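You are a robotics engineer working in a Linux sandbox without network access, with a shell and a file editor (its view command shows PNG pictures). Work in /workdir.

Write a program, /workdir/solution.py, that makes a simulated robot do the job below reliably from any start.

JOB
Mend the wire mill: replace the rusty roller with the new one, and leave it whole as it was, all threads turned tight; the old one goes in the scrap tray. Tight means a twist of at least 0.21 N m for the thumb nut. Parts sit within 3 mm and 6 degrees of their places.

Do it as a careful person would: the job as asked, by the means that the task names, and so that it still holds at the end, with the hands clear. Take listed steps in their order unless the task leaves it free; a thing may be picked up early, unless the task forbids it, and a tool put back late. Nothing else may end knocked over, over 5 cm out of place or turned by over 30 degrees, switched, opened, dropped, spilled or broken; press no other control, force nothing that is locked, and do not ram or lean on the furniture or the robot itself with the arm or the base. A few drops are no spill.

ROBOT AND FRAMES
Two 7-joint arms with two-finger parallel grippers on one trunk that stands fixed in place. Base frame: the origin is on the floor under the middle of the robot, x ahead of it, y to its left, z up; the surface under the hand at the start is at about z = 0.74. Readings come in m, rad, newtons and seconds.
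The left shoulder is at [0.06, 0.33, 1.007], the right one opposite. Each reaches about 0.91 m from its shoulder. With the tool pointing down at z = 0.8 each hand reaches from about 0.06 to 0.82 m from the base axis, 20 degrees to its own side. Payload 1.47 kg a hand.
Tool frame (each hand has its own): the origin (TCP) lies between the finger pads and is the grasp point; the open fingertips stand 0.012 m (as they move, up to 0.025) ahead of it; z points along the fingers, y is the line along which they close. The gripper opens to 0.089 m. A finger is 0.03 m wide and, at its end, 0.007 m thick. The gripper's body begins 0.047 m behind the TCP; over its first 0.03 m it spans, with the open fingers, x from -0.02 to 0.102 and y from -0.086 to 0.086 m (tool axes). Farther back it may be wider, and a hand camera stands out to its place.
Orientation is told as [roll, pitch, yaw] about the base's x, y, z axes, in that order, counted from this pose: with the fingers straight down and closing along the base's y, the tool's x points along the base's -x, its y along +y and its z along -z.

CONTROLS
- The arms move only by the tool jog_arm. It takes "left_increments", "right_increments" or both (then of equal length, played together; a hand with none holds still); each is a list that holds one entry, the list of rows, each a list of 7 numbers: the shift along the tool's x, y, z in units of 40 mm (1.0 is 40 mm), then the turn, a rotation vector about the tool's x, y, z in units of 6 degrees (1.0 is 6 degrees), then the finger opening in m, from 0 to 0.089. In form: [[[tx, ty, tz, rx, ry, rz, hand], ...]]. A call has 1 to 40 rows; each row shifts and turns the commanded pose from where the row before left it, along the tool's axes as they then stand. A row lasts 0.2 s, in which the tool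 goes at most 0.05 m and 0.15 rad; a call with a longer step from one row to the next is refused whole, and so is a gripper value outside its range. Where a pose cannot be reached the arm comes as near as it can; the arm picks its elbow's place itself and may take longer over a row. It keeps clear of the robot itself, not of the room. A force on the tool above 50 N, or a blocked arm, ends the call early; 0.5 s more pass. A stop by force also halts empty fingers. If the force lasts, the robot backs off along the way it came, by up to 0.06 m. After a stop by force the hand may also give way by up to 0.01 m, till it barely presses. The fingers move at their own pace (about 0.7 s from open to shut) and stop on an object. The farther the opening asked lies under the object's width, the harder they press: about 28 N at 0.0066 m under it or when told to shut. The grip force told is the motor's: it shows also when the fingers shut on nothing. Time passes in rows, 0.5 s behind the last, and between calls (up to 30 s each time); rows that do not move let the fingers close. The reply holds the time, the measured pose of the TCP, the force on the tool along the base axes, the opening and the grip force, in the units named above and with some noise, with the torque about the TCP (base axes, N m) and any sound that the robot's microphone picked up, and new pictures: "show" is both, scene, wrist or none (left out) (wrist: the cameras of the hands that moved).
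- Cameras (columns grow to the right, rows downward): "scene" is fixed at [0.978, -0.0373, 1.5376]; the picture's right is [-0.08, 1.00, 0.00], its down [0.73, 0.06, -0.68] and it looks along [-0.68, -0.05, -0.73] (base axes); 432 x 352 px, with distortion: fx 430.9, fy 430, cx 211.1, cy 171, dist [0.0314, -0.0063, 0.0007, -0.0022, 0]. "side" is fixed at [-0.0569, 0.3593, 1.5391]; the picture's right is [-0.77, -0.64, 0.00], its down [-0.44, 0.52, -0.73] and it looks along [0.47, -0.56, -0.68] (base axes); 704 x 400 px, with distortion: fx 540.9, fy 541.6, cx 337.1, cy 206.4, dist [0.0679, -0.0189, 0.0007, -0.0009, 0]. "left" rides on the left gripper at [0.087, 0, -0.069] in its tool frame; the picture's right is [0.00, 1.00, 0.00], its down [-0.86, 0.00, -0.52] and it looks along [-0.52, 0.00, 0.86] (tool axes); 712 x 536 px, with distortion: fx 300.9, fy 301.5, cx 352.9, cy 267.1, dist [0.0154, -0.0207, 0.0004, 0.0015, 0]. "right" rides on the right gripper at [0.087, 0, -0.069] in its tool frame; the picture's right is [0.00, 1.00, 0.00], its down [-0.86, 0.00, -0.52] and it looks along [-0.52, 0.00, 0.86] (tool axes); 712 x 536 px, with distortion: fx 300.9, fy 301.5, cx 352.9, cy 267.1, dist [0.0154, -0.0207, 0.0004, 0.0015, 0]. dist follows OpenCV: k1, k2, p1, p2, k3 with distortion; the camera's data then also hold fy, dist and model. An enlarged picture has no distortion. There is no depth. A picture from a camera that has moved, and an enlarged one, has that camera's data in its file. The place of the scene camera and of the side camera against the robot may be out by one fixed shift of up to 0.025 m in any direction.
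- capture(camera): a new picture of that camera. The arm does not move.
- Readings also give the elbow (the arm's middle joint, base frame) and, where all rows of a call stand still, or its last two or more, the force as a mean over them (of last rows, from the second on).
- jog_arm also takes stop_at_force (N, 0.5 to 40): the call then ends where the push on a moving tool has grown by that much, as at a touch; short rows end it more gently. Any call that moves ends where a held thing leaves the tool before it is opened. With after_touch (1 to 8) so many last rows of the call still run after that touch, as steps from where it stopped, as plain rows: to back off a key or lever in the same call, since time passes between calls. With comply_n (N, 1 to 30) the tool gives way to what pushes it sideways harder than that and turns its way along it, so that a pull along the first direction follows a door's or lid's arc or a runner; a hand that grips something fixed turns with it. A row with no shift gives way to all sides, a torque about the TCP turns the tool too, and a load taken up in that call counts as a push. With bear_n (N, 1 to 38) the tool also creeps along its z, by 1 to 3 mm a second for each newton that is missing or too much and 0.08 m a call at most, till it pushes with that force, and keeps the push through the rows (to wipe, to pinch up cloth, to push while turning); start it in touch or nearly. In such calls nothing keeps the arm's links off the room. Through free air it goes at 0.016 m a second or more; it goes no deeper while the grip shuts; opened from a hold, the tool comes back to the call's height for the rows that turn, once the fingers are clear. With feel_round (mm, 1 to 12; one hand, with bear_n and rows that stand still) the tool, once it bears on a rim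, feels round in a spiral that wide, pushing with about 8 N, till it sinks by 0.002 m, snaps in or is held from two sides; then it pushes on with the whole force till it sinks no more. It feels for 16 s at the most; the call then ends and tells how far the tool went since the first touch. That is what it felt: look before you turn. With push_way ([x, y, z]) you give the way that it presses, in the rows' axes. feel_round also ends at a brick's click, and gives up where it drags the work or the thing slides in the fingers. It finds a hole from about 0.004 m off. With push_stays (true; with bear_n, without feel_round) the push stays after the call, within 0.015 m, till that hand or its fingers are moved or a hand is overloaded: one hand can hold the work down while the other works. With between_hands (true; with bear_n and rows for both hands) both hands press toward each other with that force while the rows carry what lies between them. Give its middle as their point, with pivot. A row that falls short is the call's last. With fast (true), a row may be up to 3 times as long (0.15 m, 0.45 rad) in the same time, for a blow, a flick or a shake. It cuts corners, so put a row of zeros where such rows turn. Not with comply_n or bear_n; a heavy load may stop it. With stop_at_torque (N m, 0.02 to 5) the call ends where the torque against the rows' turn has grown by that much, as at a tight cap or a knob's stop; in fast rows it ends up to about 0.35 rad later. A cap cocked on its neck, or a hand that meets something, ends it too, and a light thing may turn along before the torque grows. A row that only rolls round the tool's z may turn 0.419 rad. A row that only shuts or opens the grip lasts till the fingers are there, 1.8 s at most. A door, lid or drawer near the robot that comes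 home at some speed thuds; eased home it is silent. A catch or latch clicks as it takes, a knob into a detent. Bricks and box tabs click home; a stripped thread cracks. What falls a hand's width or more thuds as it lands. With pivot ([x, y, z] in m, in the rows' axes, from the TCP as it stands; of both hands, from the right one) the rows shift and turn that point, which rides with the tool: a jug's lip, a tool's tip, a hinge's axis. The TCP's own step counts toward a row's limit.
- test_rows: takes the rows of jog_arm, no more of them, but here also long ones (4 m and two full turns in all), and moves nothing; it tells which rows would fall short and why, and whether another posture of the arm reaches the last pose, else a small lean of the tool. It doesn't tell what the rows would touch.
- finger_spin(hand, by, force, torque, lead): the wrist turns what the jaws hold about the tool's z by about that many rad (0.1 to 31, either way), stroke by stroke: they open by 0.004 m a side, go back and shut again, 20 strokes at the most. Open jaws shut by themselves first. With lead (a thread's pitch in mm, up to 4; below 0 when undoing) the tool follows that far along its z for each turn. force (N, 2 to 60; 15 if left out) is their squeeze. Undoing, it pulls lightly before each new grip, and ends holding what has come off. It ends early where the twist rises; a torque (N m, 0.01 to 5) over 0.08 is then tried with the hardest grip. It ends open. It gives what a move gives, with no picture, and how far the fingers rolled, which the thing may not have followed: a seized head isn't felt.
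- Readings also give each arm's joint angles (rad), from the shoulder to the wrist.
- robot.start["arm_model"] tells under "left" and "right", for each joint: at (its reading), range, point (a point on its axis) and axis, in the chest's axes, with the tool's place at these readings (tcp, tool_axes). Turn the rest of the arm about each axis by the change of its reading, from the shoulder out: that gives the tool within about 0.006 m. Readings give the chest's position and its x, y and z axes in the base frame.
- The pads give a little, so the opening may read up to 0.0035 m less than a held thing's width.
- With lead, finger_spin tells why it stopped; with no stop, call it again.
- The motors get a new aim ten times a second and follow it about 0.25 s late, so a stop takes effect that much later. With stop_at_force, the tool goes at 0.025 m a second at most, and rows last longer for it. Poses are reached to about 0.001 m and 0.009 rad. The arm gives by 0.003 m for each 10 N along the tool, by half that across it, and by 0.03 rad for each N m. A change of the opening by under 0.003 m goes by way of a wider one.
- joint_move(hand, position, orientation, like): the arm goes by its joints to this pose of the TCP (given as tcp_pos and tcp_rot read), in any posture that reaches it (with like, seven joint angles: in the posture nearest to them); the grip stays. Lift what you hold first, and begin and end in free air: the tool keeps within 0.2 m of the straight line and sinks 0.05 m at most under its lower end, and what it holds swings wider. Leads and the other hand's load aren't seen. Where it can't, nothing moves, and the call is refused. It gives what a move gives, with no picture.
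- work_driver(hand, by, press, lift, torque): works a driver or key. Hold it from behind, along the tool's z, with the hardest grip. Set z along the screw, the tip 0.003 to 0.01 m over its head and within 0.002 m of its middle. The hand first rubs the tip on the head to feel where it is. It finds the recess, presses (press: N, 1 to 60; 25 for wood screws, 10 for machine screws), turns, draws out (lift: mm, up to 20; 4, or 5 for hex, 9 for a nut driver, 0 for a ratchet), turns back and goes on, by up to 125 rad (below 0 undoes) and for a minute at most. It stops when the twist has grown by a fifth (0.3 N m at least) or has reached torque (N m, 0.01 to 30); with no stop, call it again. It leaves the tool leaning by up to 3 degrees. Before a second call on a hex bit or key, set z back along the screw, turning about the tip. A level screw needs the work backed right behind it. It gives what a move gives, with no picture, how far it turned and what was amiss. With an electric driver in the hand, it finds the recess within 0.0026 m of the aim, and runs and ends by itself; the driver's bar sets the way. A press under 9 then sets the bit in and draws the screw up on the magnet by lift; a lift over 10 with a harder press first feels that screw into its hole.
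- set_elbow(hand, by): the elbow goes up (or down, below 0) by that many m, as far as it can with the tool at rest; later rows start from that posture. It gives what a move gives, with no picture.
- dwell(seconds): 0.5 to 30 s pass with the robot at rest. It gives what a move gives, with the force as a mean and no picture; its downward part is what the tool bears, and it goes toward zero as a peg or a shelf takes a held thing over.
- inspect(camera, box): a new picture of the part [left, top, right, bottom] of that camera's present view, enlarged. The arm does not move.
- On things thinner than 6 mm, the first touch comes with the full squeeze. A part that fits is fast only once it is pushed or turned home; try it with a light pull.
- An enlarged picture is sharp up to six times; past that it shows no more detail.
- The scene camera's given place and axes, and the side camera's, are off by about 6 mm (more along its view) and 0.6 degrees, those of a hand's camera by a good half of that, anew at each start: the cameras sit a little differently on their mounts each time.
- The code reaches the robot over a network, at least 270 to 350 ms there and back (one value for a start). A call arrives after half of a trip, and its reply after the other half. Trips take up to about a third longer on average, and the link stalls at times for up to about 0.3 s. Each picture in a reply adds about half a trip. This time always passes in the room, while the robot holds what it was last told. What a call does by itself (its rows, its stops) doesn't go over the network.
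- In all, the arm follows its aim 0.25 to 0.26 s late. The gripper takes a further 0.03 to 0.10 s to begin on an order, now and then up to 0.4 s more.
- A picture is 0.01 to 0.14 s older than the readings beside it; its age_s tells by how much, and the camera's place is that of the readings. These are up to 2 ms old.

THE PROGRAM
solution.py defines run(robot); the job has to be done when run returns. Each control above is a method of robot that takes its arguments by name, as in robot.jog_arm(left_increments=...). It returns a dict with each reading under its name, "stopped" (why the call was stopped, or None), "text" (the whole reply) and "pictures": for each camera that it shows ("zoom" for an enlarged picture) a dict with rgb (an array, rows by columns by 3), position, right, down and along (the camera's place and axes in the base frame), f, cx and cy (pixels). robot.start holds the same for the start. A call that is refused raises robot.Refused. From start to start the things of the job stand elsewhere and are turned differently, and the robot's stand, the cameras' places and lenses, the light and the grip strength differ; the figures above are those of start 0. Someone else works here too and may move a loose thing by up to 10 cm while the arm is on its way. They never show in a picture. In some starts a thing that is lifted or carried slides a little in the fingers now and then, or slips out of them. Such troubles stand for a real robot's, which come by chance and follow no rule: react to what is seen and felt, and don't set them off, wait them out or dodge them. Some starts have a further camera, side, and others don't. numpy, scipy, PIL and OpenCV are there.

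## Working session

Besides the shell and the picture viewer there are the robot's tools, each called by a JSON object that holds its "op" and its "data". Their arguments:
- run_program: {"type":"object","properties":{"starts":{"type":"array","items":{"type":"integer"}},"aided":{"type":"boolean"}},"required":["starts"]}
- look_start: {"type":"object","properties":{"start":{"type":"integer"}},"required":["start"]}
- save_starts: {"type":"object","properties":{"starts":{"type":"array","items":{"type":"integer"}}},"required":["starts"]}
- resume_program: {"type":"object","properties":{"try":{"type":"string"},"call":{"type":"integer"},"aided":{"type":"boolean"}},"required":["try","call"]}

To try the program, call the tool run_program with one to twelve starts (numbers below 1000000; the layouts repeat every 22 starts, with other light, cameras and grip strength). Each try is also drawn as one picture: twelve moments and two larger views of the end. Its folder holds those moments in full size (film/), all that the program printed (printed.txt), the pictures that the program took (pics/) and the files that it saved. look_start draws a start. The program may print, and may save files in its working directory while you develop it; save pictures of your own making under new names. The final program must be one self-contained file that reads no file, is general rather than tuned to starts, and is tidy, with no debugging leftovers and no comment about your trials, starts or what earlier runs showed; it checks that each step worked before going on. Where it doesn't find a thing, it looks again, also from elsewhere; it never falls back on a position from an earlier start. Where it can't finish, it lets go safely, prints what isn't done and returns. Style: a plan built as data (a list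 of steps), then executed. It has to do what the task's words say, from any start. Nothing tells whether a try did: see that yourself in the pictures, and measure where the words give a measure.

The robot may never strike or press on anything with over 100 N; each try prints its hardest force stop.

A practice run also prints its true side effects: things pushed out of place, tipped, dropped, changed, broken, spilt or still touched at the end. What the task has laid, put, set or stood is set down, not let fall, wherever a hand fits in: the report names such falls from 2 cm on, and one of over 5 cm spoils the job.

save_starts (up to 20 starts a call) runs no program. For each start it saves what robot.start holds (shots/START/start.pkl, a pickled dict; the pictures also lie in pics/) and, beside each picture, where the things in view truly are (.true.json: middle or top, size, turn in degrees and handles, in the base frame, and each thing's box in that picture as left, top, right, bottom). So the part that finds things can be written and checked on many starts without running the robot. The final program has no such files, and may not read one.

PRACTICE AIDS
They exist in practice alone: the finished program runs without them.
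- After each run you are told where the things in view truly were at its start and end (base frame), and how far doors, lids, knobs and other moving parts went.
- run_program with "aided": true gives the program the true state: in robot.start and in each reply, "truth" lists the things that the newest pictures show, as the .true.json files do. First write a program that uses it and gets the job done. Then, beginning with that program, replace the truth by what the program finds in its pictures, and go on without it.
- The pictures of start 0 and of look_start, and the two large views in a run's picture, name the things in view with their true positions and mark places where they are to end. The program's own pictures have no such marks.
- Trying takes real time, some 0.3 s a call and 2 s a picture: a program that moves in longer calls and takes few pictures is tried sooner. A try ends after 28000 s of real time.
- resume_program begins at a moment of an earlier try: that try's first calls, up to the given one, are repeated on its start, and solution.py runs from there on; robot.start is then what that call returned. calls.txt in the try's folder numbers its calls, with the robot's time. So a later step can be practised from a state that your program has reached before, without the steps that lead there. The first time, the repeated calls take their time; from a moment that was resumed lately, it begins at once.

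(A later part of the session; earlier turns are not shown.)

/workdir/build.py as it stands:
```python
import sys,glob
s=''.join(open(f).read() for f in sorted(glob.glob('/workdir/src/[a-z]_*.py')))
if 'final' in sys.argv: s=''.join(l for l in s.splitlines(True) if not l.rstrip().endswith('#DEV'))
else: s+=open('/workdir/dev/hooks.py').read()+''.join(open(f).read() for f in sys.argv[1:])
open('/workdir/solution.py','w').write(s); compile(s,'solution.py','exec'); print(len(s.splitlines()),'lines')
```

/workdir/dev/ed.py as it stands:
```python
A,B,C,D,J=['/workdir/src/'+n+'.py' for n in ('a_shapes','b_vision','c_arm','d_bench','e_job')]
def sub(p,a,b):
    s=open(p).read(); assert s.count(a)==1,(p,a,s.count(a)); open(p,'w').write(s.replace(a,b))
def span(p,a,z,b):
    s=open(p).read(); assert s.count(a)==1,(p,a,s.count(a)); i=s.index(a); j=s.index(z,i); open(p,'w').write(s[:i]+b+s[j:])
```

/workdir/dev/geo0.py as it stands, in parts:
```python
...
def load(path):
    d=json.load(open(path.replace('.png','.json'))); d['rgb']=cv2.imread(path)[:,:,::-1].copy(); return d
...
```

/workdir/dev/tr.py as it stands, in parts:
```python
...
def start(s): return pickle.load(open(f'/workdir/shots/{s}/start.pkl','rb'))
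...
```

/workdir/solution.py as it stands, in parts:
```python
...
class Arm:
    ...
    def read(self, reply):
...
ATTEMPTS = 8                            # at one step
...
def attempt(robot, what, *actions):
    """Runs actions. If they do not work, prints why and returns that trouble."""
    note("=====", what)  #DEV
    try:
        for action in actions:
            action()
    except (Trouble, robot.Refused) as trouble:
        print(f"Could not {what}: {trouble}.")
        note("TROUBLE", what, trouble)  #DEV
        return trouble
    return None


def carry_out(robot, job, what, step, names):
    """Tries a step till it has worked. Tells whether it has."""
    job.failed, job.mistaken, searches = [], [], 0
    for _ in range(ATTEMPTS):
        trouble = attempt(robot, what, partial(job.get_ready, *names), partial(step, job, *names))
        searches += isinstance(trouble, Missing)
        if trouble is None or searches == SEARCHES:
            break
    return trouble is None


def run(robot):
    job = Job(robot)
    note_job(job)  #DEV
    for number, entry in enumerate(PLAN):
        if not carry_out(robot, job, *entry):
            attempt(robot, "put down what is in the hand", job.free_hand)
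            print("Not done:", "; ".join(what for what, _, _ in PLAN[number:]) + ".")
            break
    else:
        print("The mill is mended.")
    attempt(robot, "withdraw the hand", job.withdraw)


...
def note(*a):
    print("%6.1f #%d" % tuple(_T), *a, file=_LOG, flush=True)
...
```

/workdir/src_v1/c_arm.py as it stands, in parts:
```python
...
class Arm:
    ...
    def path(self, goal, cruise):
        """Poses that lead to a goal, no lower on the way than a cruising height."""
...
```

{"op": "run_program", "data": {"starts": [103,36], "aided": true}}

```text
start 103: the program ran to its end; ended at 467 s after 256 calls; force stops 0; side effects: none; picture: runs/032_start103/film.png
truly, at the start (base frame, m): new roller middle [0.576, 0.072, 0.755], turned -23.0 degrees; grooved roller middle [0.668, 0.138, 0.846], turned -45.0 degrees; mill bridge middle [0.665, 0.141, 0.869], turned -45.0 degrees; thumb nut middle [0.609, 0.197, 0.885], turned -45.0 degrees; thumb nut middle [0.721, 0.086, 0.885], turned -45.0 degrees; rusty roller middle [0.668, 0.138, 0.815], turned -45.0 degrees; scrap top [0.728, -0.113, 0.744], turned -45.0 degrees
truly, at the end (base frame, m): new roller middle [0.576, 0.072, 0.755], turned -23.0 degrees; grooved roller middle [0.668, 0.138, 0.846], turned -45.0 degrees; mill bridge middle [0.665, 0.141, 0.869], turned -45.0 degrees; thumb nut middle [0.609, 0.197, 0.885], turned -45.0 degrees; thumb nut middle [0.721, 0.086, 0.885], turned -45.0 degrees; rusty roller middle [0.668, 0.138, 0.815], turned -45.0 degrees; scrap top [0.728, -0.113, 0.744], turned -45.0 degrees
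The mill is mended.
sim time 466.9 calls 256 cpu 8

start 36: the program ran to its end; ended at 510 s after 277 calls; force stops 0; side effects: none; picture: runs/032_start36/film.png
truly, at the start (base frame, m): new roller middle [0.432, 0.216, 0.755], turned 180.0 degrees; grooved roller middle [0.668, 0.138, 0.846], turned -45.0 degrees; mill bridge middle [0.665, 0.141, 0.869], turned -45.0 degrees; thumb nut middle [0.609, 0.197, 0.885], turned -45.0 degrees; thumb nut middle [0.721, 0.086, 0.885], turned -45.0 degrees; rusty roller middle [0.668, 0.138, 0.815], turned -45.0 degrees; scrap top [0.728, -0.113, 0.744], turned -45.0 degrees
truly, at the end (base frame, m): new roller middle [0.432, 0.216, 0.755], turned 180.0 degrees; grooved roller middle [0.668, 0.138, 0.846], turned -45.0 degrees; mill bridge middle [0.665, 0.141, 0.869], turned -45.0 degrees; thumb nut middle [0.609, 0.197, 0.885], turned -45.0 degrees; thumb nut middle [0.721, 0.086, 0.885], turned -45.0 degrees; rusty roller middle [0.668, 0.138, 0.815], turned -45.0 degrees; scrap top [0.728, -0.113, 0.744], turned -45.0 degrees
The mill is mended.
sim time 509.9 calls 277 cpu 8
```

```bash
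cd /workdir && python3 build.py final >/dev/null; grep -c "out of reach" runs/032_start*/log.txt; grep -h "out of reach" runs/032_start*/log.txt | sed 's/  */ /g' | cut -c1-260 | head -5; grep -h " jog l [45]  \[0.7[12]" runs/032_start103/log.txt | sed 's/  */ /g;s/F \[.*q \[/q [/' | cut -c1-130 | head -8; echo; grep -h "out of reach" runs/02[6-8]*/log.txt runs/030*/log.txt | sed 's/.*(row [0-9]*: //; s/|.*//' | sed 's/(1 is at the shoulder)//' | awk -F';' '{print $1}' | sort | uniq -c; grep -H "out of reach" runs/02[6-8]*/log.txt runs/030*/log.txt | sed 's/  */ /g;s/F \[.*q \[/q [/;s/runs.//;s/.log.txt//;s/[a-z]* hand out of reach, approached as far as the arm can: row [0-9]*//' | cut -c1-230 | head -24
```

```text
runs/032_start103/log.txt:0
runs/032_start36/log.txt:0
 45.1 #18 jog l 4 [0.7203, 0.0854, 0.9224] [ -0.4 0.1 157.9] q [ 0.36 1.1 -0.02 0.48 0.01 1.56 -0.03] 
 65.4 #29 jog l 4 [0.7194, 0.0859, 0.9252] [ 0. -0.1 63. ] q [ 0.31 1.12 0.21 0.44 -0.19 1.59 -1.65] 
 84.3 #38 jog l 4 [0.7178, 0.0852, 0.9281] [ 0.1 0.1 -121.8] q [ 0.42 1.07 -0.23 0.53 0.2 1.55 1.32] 
 103.5 #50 jog l 4 [0.7199, 0.0849, 0.9177] [ 0.2 0. 63.2] q [ 0.32 1.12 0.16 0.46 -0.15 1.57 -1.65] 
 122.0 #59 jog l 4 [0.7205, 0.0841, 0.9042] [ 0. -0.2 -158.3] q [ 0.4 1.06 -0.15 0.6 0.13 1.49 0.7 ] 
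 127.5 #63 jog l 4 [0.7202, 0.0855, 0.9213] [ 0. -0.1 -158. ] q [ 0.39 1.12 -0.15 0.44 0.13 1.58 0.71] 
 144.9 #71 jog l 5 [0.7194, 0.0857, 0.9049] [ -0.1 0.2 177.5] q [ 0.38 1.02 -0.08 0.67 0.07 1.45 0.29] 
 150.2 #75 jog l 4 [0.7194, 0.0851, 0.9171] [ 0. -0.2 177.6] q [ 0.38 1.08 -0.08 0.52 0.07 1.54 0.3 ] 

      2 joint 6 at its end 
      7 the arm is stretched
      1 the arm would meet the robot's body
026_start33: 723.5 #312 jog l 3 {'stop_at_force': 5} [0.7212, 0.086, 0.9113] [ 0.6 0.6 76.2] q [ 0.34 1.19 0.05 0.35 -0.04 1.62 -1.45]  (row 3: the arm is stretched; short by 0.004 m and 0.0 rad) | stopped in row 3 (left hand): th
028_start51:1136.1 #411 jog l 13 [0.6001, 0.2047, 0.9275] [ 0.7 -0.1 -86.8] q [ 0.16 1.16 0.48 0.37 2.7 -1.63 -1.18]  (row 12: joint 6 at its end (1 is at the shoulder); short by 0.012 m and 0.052 rad)
028_start51:1137.8 #413 jog l 1 [0.6002, 0.2052, 0.9278] [ 0.8 0. -86.8] q [ 0.16 1.14 0.48 0.41 2.7 -1.61 -1.18]  (row 1: joint 6 at its end (1 is at the shoulder); short by 0.013 m and 0.017 rad)
028_start55: 891.0 #367 jog l 2 [0.5496, 0.0485, 0.7796] [ -0.4 -36. 154.7] q [ 0.46 1.34 0.2 0.46 -0.14 1.98 0.11]  (row 2: the arm is stretched; short by 0.016 m and 0.017 rad)
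028_start56: 471.8 #180 jog l 30 [0.3563, 0.1366, 0.9431] [ -6.2 42.1 171. ] q [-0.06 -1.1 1.1 2.93 0.8 0.47 0.17]  (row 17: the arm would meet the robot's body; short by 0.009 m and 0.07 rad)
028_start60:1022.8 #413 jog r 1 [0.4453, 0.1497, 0.7948] [ -0.2 -37.8 -75.3] q [ 1.13 1.39 -0.31 0.38 -0.17 1.85 -0.83]  (row 1: the arm is stretched; short by 0.008 m and 0.052 rad)
028_start60:1023.8 #414 jog r 1 [0.4453, 0.1497, 0.795] [ -0.2 -37.8 -75.3] q [ 1.13 1.39 -0.31 0.38 -0.17 1.85 -0.83]  (row 1: the arm is stretched; short by 0.007 m and 0.07 rad)
028_start60:1024.8 #415 jog r 1 [0.4453, 0.1497, 0.795] [ -0.2 -37.8 -75.3] q [ 1.13 1.39 -0.31 0.38 -0.17 1.85 -0.83]  (row 1: the arm is stretched; short by 0.007 m and 0.07 rad)
028_start60:1025.9 #416 jog r 1 [0.4453, 0.1497, 0.795] [ -0.2 -37.8 -75.3] q [ 1.13 1.39 -0.31 0.38 -0.17 1.85 -0.83]  (row 1: the arm is stretched; short by 0.007 m and 0.07 rad)
028_start60:1027.0 #417 jog r 5 {'stop_at_force': 4} [0.4451, 0.1484, 0.7937] [ -0.4 -37.9 -75.3] q [ 1.13 1.41 -0.3 0.34 -0.17 1.87 -0.83]  (row 1: the arm is stretched; short by 0.003 m and 0.017 rad)
```

```bash
cd /workdir && cat > /tmp/e.py <<'E'
exec(open('/workdir/dev/ed.py').read())
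sub(J,'''    attempt(robot, "withdraw the hand", job.withdraw)
''','''    for _ in range(ATTEMPTS):
        if attempt(robot, "withdraw the hand", job.withdraw) is None:
            break
''')
sub(J,'''print(f"Could not {what}: {trouble}.")''','''print(f"An attempt to {what} failed: {trouble}.")''')
E
python3 /tmp/e.py && python3 build.py final && tail -n 42 solution.py && awk 'length>100' solution.py | wc -l; grep -c "note(\|DEV" solution.py; rm -rf src_v6; cp -r src src_v6; cp solution.py dev/final_b.py; md5sum solution.py
```

```text
2150 lines
    ("screw on the other nut", Job.screw_on, ("other nut",)),
    ("tighten the other nut", Job.tighten, ("other nut",)),
    ("tighten the crank-side nut", Job.tighten, ("crank-side nut",)),
]
ATTEMPTS = 8                            # at one step
SEARCHES = 3                            # all round, for a thing that is missing


def attempt(robot, what, *actions):
    """Runs actions. If they do not work, prints why and returns that trouble."""
    try:
        for action in actions:
            action()
    except (Trouble, robot.Refused) as trouble:
        print(f"An attempt to {what} failed: {trouble}.")
        return trouble
    return None


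def carry_out(robot, job, what, step, names):
    """Tries a step till it has worked. Tells whether it has."""
    job.failed, job.mistaken, searches = [], [], 0
    for _ in range(ATTEMPTS):
        trouble = attempt(robot, what, partial(job.get_ready, *names), partial(step, job, *names))
        searches += isinstance(trouble, Missing)
        if trouble is None or searches == SEARCHES:
            break
    return trouble is None


def run(robot):
    job = Job(robot)
    for number, entry in enumerate(PLAN):
        if not carry_out(robot, job, *entry):
            attempt(robot, "put down what is in the hand", job.free_hand)
            print("Not done:", "; ".join(what for what, _, _ in PLAN[number:]) + ".")
            break
    else:
        print("The mill is mended.")
    for _ in range(ATTEMPTS):
        if attempt(robot, "withdraw the hand", job.withdraw) is None:
            break
0
0
aa63375d5ff8badbe2392053ae19ab74  solution.py
```

{"op": "run_program", "data": {"starts": [112,113,114,115,116,117,118,119,120,121,122,123], "aided": false}}

```text
start 112: the program ran to its end; ended at 736 s after 358 calls; force stops 0; side effects: none; picture: runs/033_start112/film.png
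truly, at the start (base frame, m): new roller middle [0.503, -0.147, 0.755], turned 40.0 degrees; grooved roller middle [0.52, -0.325, 0.846], turned -90.0 degrees; mill bridge middle [0.52, -0.32, 0.869], turned -90.0 degrees; thumb nut middle [0.52, -0.241, 0.885], turned -90.0 degrees; thumb nut middle [0.52, -0.399, 0.885], turned -90.0 degrees; rusty roller middle [0.52, -0.325, 0.815], turned -90.0 degrees; scrap top [0.385, -0.545, 0.744], turned -90.0 degrees; scrap tray middle [0.385, -0.545, 0.752], turned -90.0 degrees; wire mill leaflet middle [0.709, -0.43, 0.873], turned -96.0 degrees
truly, at the end (base frame, m): new roller middle [0.52, -0.324, 0.815], turned -90.0 degrees; grooved roller middle [0.52, -0.324, 0.845], turned -90.0 degrees; mill bridge middle [0.52, -0.319, 0.868], turned -90.0 degrees; thumb nut middle [0.52, -0.241, 0.885], turned 73.0 degrees; thumb nut middle [0.52, -0.399, 0.885], turned 149.0 degrees; rusty roller middle [0.384, -0.54, 0.759], turned 90.0 degrees; scrap top [0.385, -0.545, 0.744], turned -90.0 degrees; scrap tray middle [0.385, -0.545, 0.752], turned -90.0 degrees
The other nut bears 0.34 N m.
The crank-side nut bears 0.41 N m.
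The mill is mended.

start 113: the program ran to its end; ended at 861 s after 420 calls; force stops 0; side effects: none; picture: runs/033_start113/film.png
truly, at the start (base frame, m): new roller middle [0.637, -0.032, 0.755], turned -87.0 degrees; grooved roller middle [0.52, 0.075, 0.846], turned -90.0 degrees; mill bridge middle [0.52, 0.08, 0.869], turned -90.0 degrees; thumb nut middle [0.52, 0.159, 0.885], turned -90.0 degrees; thumb nut middle [0.52, 0.001, 0.885], turned -90.0 degrees; rusty roller middle [0.52, 0.075, 0.815], turned -90.0 degrees; scrap top [0.385, -0.145, 0.744], turned -90.0 degrees; scrap tray middle [0.385, -0.145, 0.752], turned -90.0 degrees
truly, at the end (base frame, m): new roller middle [0.52, 0.076, 0.815], turned -90.0 degrees; grooved roller middle [0.52, 0.074, 0.845], turned -90.0 degrees; mill bridge middle [0.521, 0.08, 0.868], turned -90.0 degrees; thumb nut middle [0.52, 0.159, 0.885], turned 65.0 degrees; thumb nut middle [0.52, 0.001, 0.885], turned 19.0 degrees; rusty roller middle [0.387, -0.15, 0.759], turned -90.0 degrees; scrap top [0.385, -0.145, 0.744], turned -90.0 degrees
An attempt to put in the new roller failed: the new roller slipped out of the left hand.
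An attempt to put back the bridge failed: the bridge slipped out of the left hand.
The other nut bears 0.35 N m.
The crank-side nut bears 0.39 N m.
The mill is mended.

start 114: the program ran to its end; ended at 747 s after 383 calls; force stops 0; side effects: none; picture: runs/033_start114/film.png
truly, at the start (base frame, m): new roller middle [0.398, 0.191, 0.755], turned -128.0 degrees; grooved roller middle [0.52, 0.075, 0.846], turned -90.0 degrees; mill bridge middle [0.52, 0.08, 0.869], turned -90.0 degrees; thumb nut middle [0.52, 0.159, 0.885], turned -90.0 degrees; thumb nut middle [0.52, 0.001, 0.885], turned -90.0 degrees; rusty roller middle [0.52, 0.075, 0.815], turned -90.0 degrees; scrap top [0.385, -0.145, 0.744], turned -90.0 degrees; scrap tray middle [0.385, -0.145, 0.752], turned -90.0 degrees
truly, at the end (base frame, m): new roller middle [0.52, 0.074, 0.815], turned -90.0 degrees; grooved roller middle [0.52, 0.074, 0.845], turned -90.0 degrees; mill bridge middle [0.52, 0.08, 0.868], turned -90.0 degrees; thumb nut middle [0.52, 0.159, 0.885], turned 135.0 degrees; thumb nut middle [0.52, 0.001, 0.885], turned -13.0 degrees; rusty roller middle [0.383, -0.151, 0.759], turned -90.0 degrees; scrap top [0.385, -0.145, 0.744], turned -90.0 degrees
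The other nut bears 0.38 N m.
The crank-side nut bears 0.35 N m.
The mill is mended.

start 115: the program ran to its end; ended at 994 s after 518 calls; force stops 0; side effects: none; picture: runs/033_start115/film.png
truly, at the start (base frame, m): new roller middle [0.307, 0.202, 0.755], turned 69.0 degrees; grooved roller middle [0.633, 0.103, 0.846], turned -45.0 degrees; mill bridge middle [0.629, 0.106, 0.869], turned -45.0 degrees; thumb nut middle [0.573, 0.162, 0.885], turned -45.0 degrees; thumb nut middle [0.685, 0.05, 0.885], turned -45.0 degrees; rusty roller middle [0.633, 0.103, 0.815], turned -45.0 degrees; scrap top [0.693, -0.148, 0.744], turned -45.0 degrees
truly, at the end (base frame, m): new roller middle [0.633, 0.102, 0.815], turned -45.0 degrees; grooved roller middle [0.633, 0.102, 0.845], turned -45.0 degrees; mill bridge middle [0.63, 0.106, 0.868], turned -45.0 degrees; thumb nut middle [0.573, 0.162, 0.885], turned 124.0 degrees; thumb nut middle [0.685, 0.05, 0.885], turned -77.0 degrees; rusty roller middle [0.693, -0.146, 0.759], turned 135.0 degrees; scrap top [0.693, -0.148, 0.744], turned -45.0 degrees
An attempt to put in the new roller failed: the new roller does not lie well in the hand.
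An attempt to put in the new roller failed: the new roller does not come down on the table.
The other nut bears 0.39 N m.
The crank-side nut bears 0.39 N m.
The mill is mended.

start 116: the program ran to its end; ended at 991 s after 541 calls; force stops 0; side effects: none; picture: runs/033_start116/film.png
truly, at the start (base frame, m): new roller middle [0.54, 0.078, 0.755], turned -89.0 degrees; grooved roller middle [0.668, 0.138, 0.846], turned -45.0 degrees; mill bridge middle [0.665, 0.141, 0.869], turned -45.0 degrees; thumb nut middle [0.609, 0.197, 0.885], turned -45.0 degrees; thumb nut middle [0.721, 0.086, 0.885], turned -45.0 degrees; rusty roller middle [0.668, 0.138, 0.815], turned -45.0 degrees; scrap top [0.728, -0.113, 0.744], turned -45.0 degrees
truly, at the end (base frame, m): new roller middle [0.668, 0.138, 0.815], turned -45.0 degrees; grooved roller middle [0.669, 0.138, 0.845], turned -45.0 degrees; mill bridge middle [0.665, 0.141, 0.868], turned -45.0 degrees; thumb nut middle [0.609, 0.197, 0.885], turned 29.0 degrees; thumb nut middle [0.721, 0.086, 0.885], turned 108.0 degrees; rusty roller middle [0.727, -0.11, 0.759], turned 135.0 degrees; scrap top [0.728, -0.113, 0.744], turned -45.0 degrees
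The other nut bears 0.39 N m.
The crank-side nut bears 0.38 N m.
The mill is mended.

start 117: the program ran to its end; ended at 871 s after 444 calls; force stops 1, the hardest at 50 N; side effects: none; picture: runs/033_start117/film.png
truly, at the start (base frame, m): new roller middle [0.453, 0.266, 0.755], turned -20.0 degrees; grooved roller middle [0.668, 0.138, 0.846], turned -45.0 degrees; mill bridge middle [0.665, 0.142, 0.869], turned -45.0 degrees; thumb nut middle [0.609, 0.197, 0.885], turned -45.0 degrees; thumb nut middle [0.721, 0.086, 0.885], turned -45.0 degrees; rusty roller middle [0.668, 0.138, 0.815], turned -45.0 degrees; scrap top [0.561, 0.103, 0.744], turned 133.0 degrees; scrap tray middle [0.561, 0.103, 0.752], turned 133.0 degrees
truly, at the end (base frame, m): new roller middle [0.668, 0.138, 0.815], turned -45.0 degrees; grooved roller middle [0.667, 0.139, 0.845], turned -45.0 degrees; mill bridge middle [0.665, 0.142, 0.868], turned -45.0 degrees; thumb nut middle [0.609, 0.197, 0.885], turned 146.0 degrees; thumb nut middle [0.721, 0.086, 0.885], turned -39.0 degrees; rusty roller middle [0.565, 0.1, 0.759], turned -48.0 degrees; scrap top [0.561, 0.103, 0.744], turned 133.0 degrees
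An attempt to screw on the crank-side nut failed: the left arm fell short of its aim.
An attempt to screw on the crank-side nut failed: the left arm was stopped: stopped in row 3 (left hand): the force on the tool passed its limit at 50 N (the readings are from after the stop); the commanded pose is now the measured one.
An attempt to screw on the crank-side nut failed: the crank-side nut slipped out of the left hand.
An attempt to screw on the other nut failed: the fingers missed the other nut.
The other nut bears 0.34 N m.
The crank-side nut bears 0.33 N m.
The mill is mended.

start 118: the program ran to its end; ended at 773 s after 389 calls; force stops 0; side effects: none; picture: runs/033_start118/film.png
truly, at the start (base frame, m): new roller middle [0.632, 0.194, 0.755], turned 68.0 degrees; grooved roller middle [0.52, 0.075, 0.846], turned -90.0 degrees; mill bridge middle [0.52, 0.08, 0.869], turned -90.0 degrees; thumb nut middle [0.52, 0.159, 0.885], turned -90.0 degrees; thumb nut middle [0.52, 0.001, 0.885], turned -90.0 degrees; rusty roller middle [0.52, 0.075, 0.815], turned -90.0 degrees; scrap top [0.385, -0.145, 0.744], turned -90.0 degrees; scrap tray middle [0.385, -0.145, 0.752], turned -90.0 degrees
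truly, at the end (base frame, m): new roller middle [0.52, 0.075, 0.815], turned -90.0 degrees; grooved roller middle [0.52, 0.076, 0.845], turned -90.0 degrees; mill bridge middle [0.52, 0.08, 0.868], turned -90.0 degrees; thumb nut middle [0.52, 0.159, 0.885], turned 103.0 degrees; thumb nut middle [0.52, 0.001, 0.885], turned 2.0 degrees; rusty roller middle [0.385, -0.149, 0.759], turned -90.0 degrees; scrap top [0.385, -0.145, 0.744], turned -90.0 degrees
The other nut bears 0.42 N m.
The crank-side nut bears 0.34 N m.
The mill is mended.

start 119: the program ran to its end; ended at 842 s after 435 calls; force stops 0; side effects: none; picture: runs/033_start119/film.png
truly, at the start (base frame, m): new roller middle [0.508, 0.198, 0.755], turned 32.0 degrees; grooved roller middle [0.47, 0.025, 0.846], turned -90.0 degrees; mill bridge middle [0.47, 0.03, 0.869], turned -90.0 degrees; thumb nut middle [0.47, 0.109, 0.885], turned -90.0 degrees; thumb nut middle [0.47, -0.049, 0.885], turned -90.0 degrees; rusty roller middle [0.47, 0.025, 0.815], turned -90.0 degrees; scrap top [0.335, -0.195, 0.744], turned -90.0 degrees; scrap tray middle [0.335, -0.195, 0.752], turned -90.0 degrees
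truly, at the end (base frame, m): new roller middle [0.47, 0.025, 0.815], turned -90.0 degrees; grooved roller middle [0.47, 0.024, 0.845], turned -90.0 degrees; mill bridge middle [0.471, 0.03, 0.868], turned -90.0 degrees; thumb nut middle [0.47, 0.109, 0.885], turned 112.0 degrees; thumb nut middle [0.47, -0.049, 0.885], turned 11.0 degrees; rusty roller middle [0.335, -0.201, 0.759], turned -90.0 degrees; scrap top [0.335, -0.195, 0.744], turned -90.0 degrees; scrap tray middle [0.335, -0.195, 0.752], turned -90.0 degrees
An attempt to put in the new roller failed: the new roller slipped out of the left hand.
The other nut bears 0.33 N m.
The crank-side nut bears 0.40 N m.
The mill is mended.

start 120: the program ran to its end; ended at 903 s after 481 calls; force stops 0; side effects: none; picture: runs/033_start120/film.png
truly, at the start (base frame, m): new roller middle [0.565, 0.212, 0.755], turned -134.0 degrees; grooved roller middle [0.47, 0.025, 0.846], turned -90.0 degrees; mill bridge middle [0.47, 0.03, 0.869], turned -90.0 degrees; thumb nut middle [0.47, 0.109, 0.885], turned -90.0 degrees; thumb nut middle [0.47, -0.049, 0.885], turned -90.0 degrees; rusty roller middle [0.47, 0.025, 0.815], turned -90.0 degrees; scrap top [0.335, -0.195, 0.744], turned -90.0 degrees; scrap tray middle [0.335, -0.195, 0.752], turned -90.0 degrees
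truly, at the end (base frame, m): new roller middle [0.47, 0.024, 0.815], turned -90.0 degrees; grooved roller middle [0.47, 0.025, 0.845], turned -90.0 degrees; mill bridge middle [0.471, 0.029, 0.868], turned -90.0 degrees; thumb nut middle [0.47, 0.109, 0.885], turned 116.0 degrees; thumb nut middle [0.47, -0.049, 0.885], turned -58.0 degrees; rusty roller middle [0.337, -0.202, 0.759], turned -90.0 degrees; scrap top [0.335, -0.195, 0.744], turned -90.0 degrees; scrap tray middle [0.335, -0.195, 0.752], turned -90.0 degrees
An attempt to screw on the crank-side nut failed: the fingers missed the crank-side nut.
The other nut bears 0.37 N m.
The crank-side nut bears 0.33 N m.
The mill is mended.

start 121: the program ran to its end; ended at 1046 s after 575 calls; force stops 0; side effects: none; picture: runs/033_start121/film.png
truly, at the start (base frame, m): new roller middle [0.494, 0.245, 0.755], turned -139.0 degrees; grooved roller middle [0.668, 0.138, 0.846], turned -45.0 degrees; mill bridge middle [0.665, 0.142, 0.869], turned -45.0 degrees; thumb nut middle [0.609, 0.197, 0.885], turned -45.0 degrees; thumb nut middle [0.721, 0.086, 0.885], turned -45.0 degrees; rusty roller middle [0.668, 0.138, 0.815], turned -45.0 degrees; scrap top [0.728, -0.113, 0.744], turned -45.0 degrees
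truly, at the end (base frame, m): new roller middle [0.669, 0.138, 0.815], turned -45.0 degrees; grooved roller middle [0.668, 0.139, 0.845], turned -45.0 degrees; mill bridge middle [0.666, 0.141, 0.868], turned -45.0 degrees; thumb nut middle [0.609, 0.197, 0.885], turned 58.0 degrees; thumb nut middle [0.721, 0.086, 0.885], turned 123.0 degrees; rusty roller middle [0.726, -0.109, 0.759], turned 135.0 degrees; scrap top [0.728, -0.113, 0.744], turned -45.0 degrees
An attempt to put back the grooved roller failed: the grooved roller does not lie well in the hand.
The other nut bears 0.34 N m.
The crank-side nut bears 0.34 N m.
The mill is mended.

start 122: the program ran to its end; ended at 783 s after 398 calls; force stops 0; side effects: none; picture: runs/033_start122/film.png
truly, at the start (base frame, m): new roller middle [0.361, 0.176, 0.755], turned 54.0 degrees; grooved roller middle [0.47, 0.025, 0.846], turned -90.0 degrees; mill bridge middle [0.47, 0.03, 0.869], turned -90.0 degrees; thumb nut middle [0.47, 0.109, 0.885], turned -90.0 degrees; thumb nut middle [0.47, -0.049, 0.885], turned -90.0 degrees; rusty roller middle [0.47, 0.025, 0.815], turned -90.0 degrees; scrap top [0.335, -0.195, 0.744], turned -90.0 degrees; scrap tray middle [0.335, -0.195, 0.752], turned -90.0 degrees
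truly, at the end (base frame, m): new roller middle [0.47, 0.025, 0.815], turned -90.0 degrees; grooved roller middle [0.47, 0.025, 0.845], turned -90.0 degrees; mill bridge middle [0.471, 0.03, 0.868], turned -90.0 degrees; thumb nut middle [0.47, 0.109, 0.885], turned 121.0 degrees; thumb nut middle [0.47, -0.049, 0.885], turned 93.0 degrees; rusty roller middle [0.335, -0.199, 0.759], turned -90.0 degrees; scrap top [0.335, -0.195, 0.744], turned -90.0 degrees; scrap tray middle [0.335, -0.195, 0.752], turned -90.0 degrees
The other nut bears 0.34 N m.
The crank-side nut bears 0.37 N m.
The mill is mended.

start 123: the program ran to its end; ended at 787 s after 418 calls; force stops 0; side effects: none; picture: runs/033_start123/film.png
truly, at the start (base frame, m): new roller middle [0.55, 0.203, 0.755], turned -68.0 degrees; grooved roller middle [0.62, -0.025, 0.846], turned -90.0 degrees; mill bridge middle [0.62, -0.02, 0.869], turned -90.0 degrees; thumb nut middle [0.62, 0.059, 0.885], turned -90.0 degrees; thumb nut middle [0.62, -0.099, 0.885], turned -90.0 degrees; rusty roller middle [0.62, -0.025, 0.815], turned -90.0 degrees; scrap top [0.485, -0.245, 0.744], turned -90.0 degrees
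truly, at the end (base frame, m): new roller middle [0.62, -0.024, 0.815], turned -90.0 degrees; grooved roller middle [0.62, -0.025, 0.845], turned -90.0 degrees; mill bridge middle [0.62, -0.021, 0.868], turned -90.0 degrees; thumb nut middle [0.62, 0.059, 0.885], turned 22.0 degrees; thumb nut middle [0.62, -0.099, 0.885], turned 31.0 degrees; rusty roller middle [0.485, -0.249, 0.759], turned -90.0 degrees; scrap top [0.485, -0.245, 0.744], turned -90.0 degrees; scrap tray middle [0.485, -0.245, 0.752], turned -90.0 degrees
The other nut bears 0.34 N m.
The crank-side nut bears 0.38 N m.
The mill is mended.
```

```bash
cd /workdir && python3 - <<'E'
import glob,os,json,numpy as np
from PIL import Image,ImageDraw
r='/workdir/runs/033_start117'
calls=[l.split() for l in open(r+'/calls.txt')]
caps=[(int(c[0]),float(c[1])) for c in calls if c[3]=='capture']
ps=sorted((p for p in glob.glob(r+'/pics/*.png') if not os.path.basename(p).startswith('000')),key=lambda p:int(os.path.basename(p).split('_')[0]))
print(len(ps),len(caps))
for i,(p,c) in enumerate(zip(ps,caps)):
    if i<27: continue
    j=json.load(open(p[:-3]+'json')); R=np.c_[j['right'],j['down'],j['along']]; C=np.c_[[0,1,0],[-.856,0,-.517],[-.517,0,.856]]; T=R@C.T
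    print(i,os.path.basename(p),c,(np.array(j['position'])-T@[.087,0,-.069]).round(4),'yaw %.0f'%np.degrees(np.arctan2(-T[1,0],-T[0,0])))
t=[float(c[1]) for c in calls]
a=caps[30][0]; print(' '.join('%s:%.1f%s'%(calls[k][0],t[k]-t[k-1],'C' if calls[k][3]=='capture' else 'J' if calls[k][3]=='joint_move' else '') for k in range(a-1,a+75)))
E
```

```text
38 38
27 286_left.png (247, 494.2) [ 0.6573 -0.0506  0.8407] yaw -120
28 297_left.png (257, 510.5) [0.7153 0.0882 0.932 ] yaw -90
29 312_left.png (271, 534.3) [0.625  0.0405 1.0507] yaw 53
30 375_left.png (330, 657.5) [0.684  0.0998 0.9778] yaw -77
31 378_left.png (333, 663.7) [0.4331 0.1949 0.8446] yaw -165
32 390_left.png (345, 684.1) [0.432  0.1982 0.8441] yaw 105
33 393_left.png (347, 687.4) [0.4757 0.2328 0.8437] yaw 105
34 402_left.png (356, 705.7) [0.6095 0.1992 0.933 ] yaw -84
35 446_left.png (398, 797.7) [0.6084 0.1992 0.9788] yaw 64
36 477_left.png (428, 840.9) [0.607  0.1983 0.9781] yaw 168
37 493_left.png (443, 864.4) [0.6852 0.0997 0.9803] yaw -108
330:0.3C 331:4.6 332:1.3 333:0.3C 334:3.1 335:2.7 336:1.0 337:1.1 338:1.0 339:1.1 340:1.4 341:1.3 342:1.8 343:4.3 344:1.2 345:0.4C 346:2.9 347:0.4C 348:2.9 349:2.6 350:1.1 351:1.0 352:1.0 353:1.1 354:1.5 355:6.7 356:0.4C 357:1.4 358:1.1 359:1.0 360:1.1 361:1.0 362:1.1 363:1.8 364:6.1 365:1.6 366:3.3 367:1.2 368:1.1 369:1.5 370:3.4 371:3.8 372:1.5 373:3.4 374:3.9 375:1.2 376:3.5 377:3.9 378:1.1 379:1.6 380:4.2 381:4.0 382:1.8 383:1.1 384:1.4 385:3.5 386:3.8 387:1.2 388:1.1 389:1.2 390:3.5 391:3.8 392:1.0 393:1.3 394:3.5 395:1.3 396:1.9 397:1.5 398:0.3C 399:7.6 400:1.2 401:1.1 402:1.0 403:1.9 404:1.5 405:1.0
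```

View /workdir/runs/033_start117/film.png

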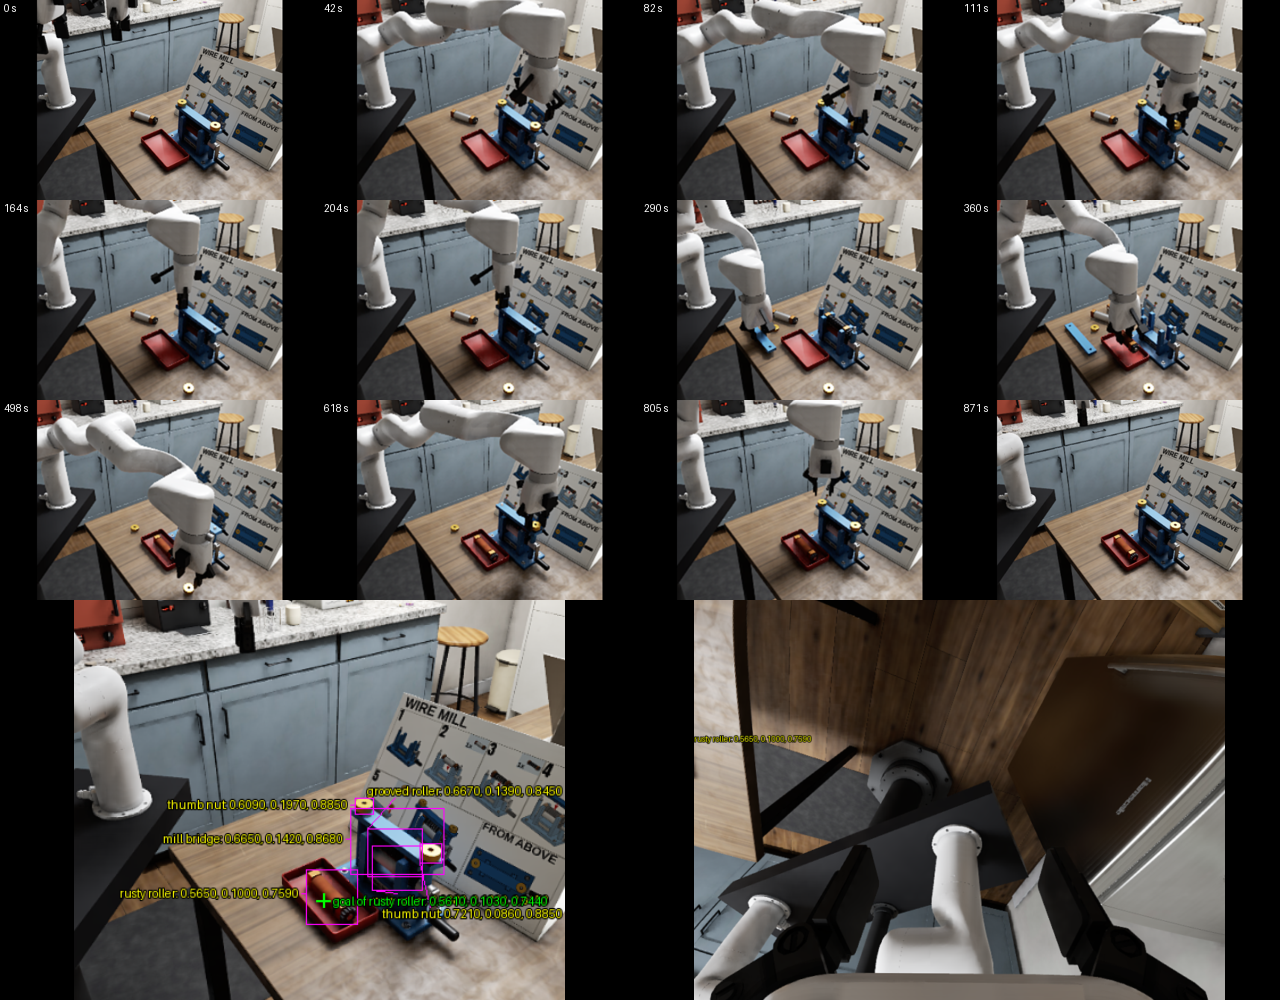

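```bash
cd /workdir && sed -n 255,275p runs/033_start117/calls.txt | awk 'NR>1{printf "%s:%.1f%s ",$1,$2-p,($4=="capture"?"C":"")} {p=$2}'; python3 - <<'E'
from PIL import Image
r='/workdir/runs/033_start117/pics/'
W=Image.new('RGB',(1424,536)); W.paste(Image.open(r+'297_left.png'),(0,0)); W.paste(Image.open(r+'312_left.png'),(712,0)); W.resize((1068,402)).save('/workdir/v/a.png')
E
cat > solution.py <<'E'
def run(robot):
    print("\n".join(l for l in robot.start["text"].split("\n") if not l.startswith(("right", "chest"))))
E
```

```text
256:3.3 257:0.4C 258:1.3 259:1.1 260:1.0 261:1.1 262:1.0 263:1.1 264:1.8 265:2.6 266:1.8 267:2.5 268:1.2 269:1.7 270:5.3 271:0.3C 272:11.2 273:1.3 274:1.1 275:1.1 
```

View /workdir/v/a.png

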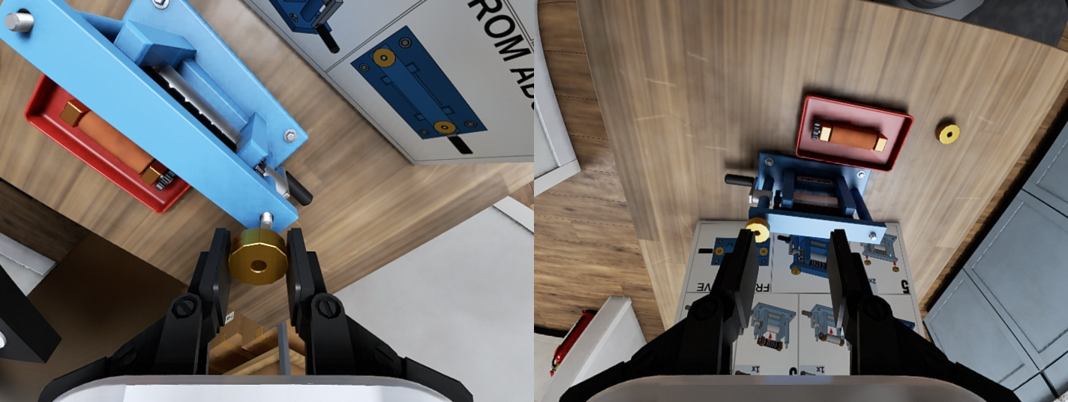

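{"op": "resume_program", "data": {"try": "033_start117", "call": 265}}

```text
start 117: the program ran to its end; ended at 522 s after 0 calls; force stops 0; side effects: wm nut is still touched; picture: runs/034_start117/film.png
truly, at the start (base frame, m): new roller middle [0.453, 0.266, 0.755], turned -20.0 degrees; grooved roller middle [0.668, 0.138, 0.846], turned -45.0 degrees; mill bridge middle [0.665, 0.142, 0.869], turned -45.0 degrees; thumb nut middle [0.609, 0.197, 0.885], turned -45.0 degrees; thumb nut middle [0.721, 0.086, 0.885], turned -45.0 degrees; rusty roller middle [0.668, 0.138, 0.815], turned -45.0 degrees; scrap top [0.561, 0.103, 0.744], turned 133.0 degrees; scrap tray middle [0.561, 0.103, 0.752], turned 133.0 degrees
truly, at the end (base frame, m): new roller middle [0.668, 0.138, 0.815], turned -45.0 degrees; grooved roller middle [0.667, 0.139, 0.846], turned -45.0 degrees; mill bridge middle [0.665, 0.142, 0.869], turned -45.0 degrees; thumb nut middle [0.433, 0.195, 0.748], turned 65.0 degrees; thumb nut middle [0.721, 0.086, 0.893], turned 23.0 degrees; rusty roller middle [0.565, 0.1, 0.759], turned -48.0 degrees; scrap top [0.561, 0.103, 0.744], turned 133.0 degrees; wire mill leaflet middle [0.795, 0.274, 0.873], turned -37.0 degrees; scrap tray middle [0.561, 0.103, 0.752], turned 133.0 degrees
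t: 521.5
left_tcp_pos: [0.7201, 0.0858, 0.9105]
left_tcp_rot: [0.012, -0.037, -2.679]
left_contact_force: [19.6, -8.7, -7.9]
left_ft_torque: [0.05, -0.21, 0.01]
left_gripper_width: 0.0321
left_grasp_force: 28.0
left_joint angles: [0.346, 1.147, -0.016, 0.419, 0.049, 1.59, 0.803]
left_elbow: [0.329, 0.2342, 1.0796]
left hand out of reach, approached as far as the arm can: row 9 (row 9: the arm is stretched; short by 0.002 m and 0.07 rad)
left joints allow a turn about the tool's z of: [3.84, -2.269]
```

```bash
cd /workdir && cat > dev/sheet.py <<'E'
import glob,os,sys,json,numpy as np
from PIL import Image,ImageDraw
tiles=[]
for a in sys.argv[1:]:
    run,lo,hi=a.split(':'); r='/workdir/runs/'+run
    caps=[(int(c[0]),float(c[1])) for c in map(str.split,open(r+'/calls.txt')) if c[3]=='capture']
    ps=sorted((p for p in glob.glob(r+'/pics/*.png') if not os.path.basename(p).startswith('000')),key=lambda p:int(os.path.basename(p).split('_')[0]))
    print(run,len(ps))
    for i in range(int(lo),min(int(hi),len(ps))):
        im=Image.open(ps[i]).convert('RGB').resize((237,178)); ImageDraw.Draw(im).text((3,3),'%s %d #%d %.0fs'%(run[-3:],i,*caps[i]),fill=(255,255,0)); tiles.append(im)
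W=Image.new('RGB',(237*6,178*((len(tiles)+5)//6)))
for i,t in enumerate(tiles): W.paste(t,(i%6*237,i//6*178))
W.save('/workdir/v/a.png')
E
python3 dev/sheet.py 033_start115:17:35 033_start121:21:39
```

```text
033_start115 53
033_start121 58
```

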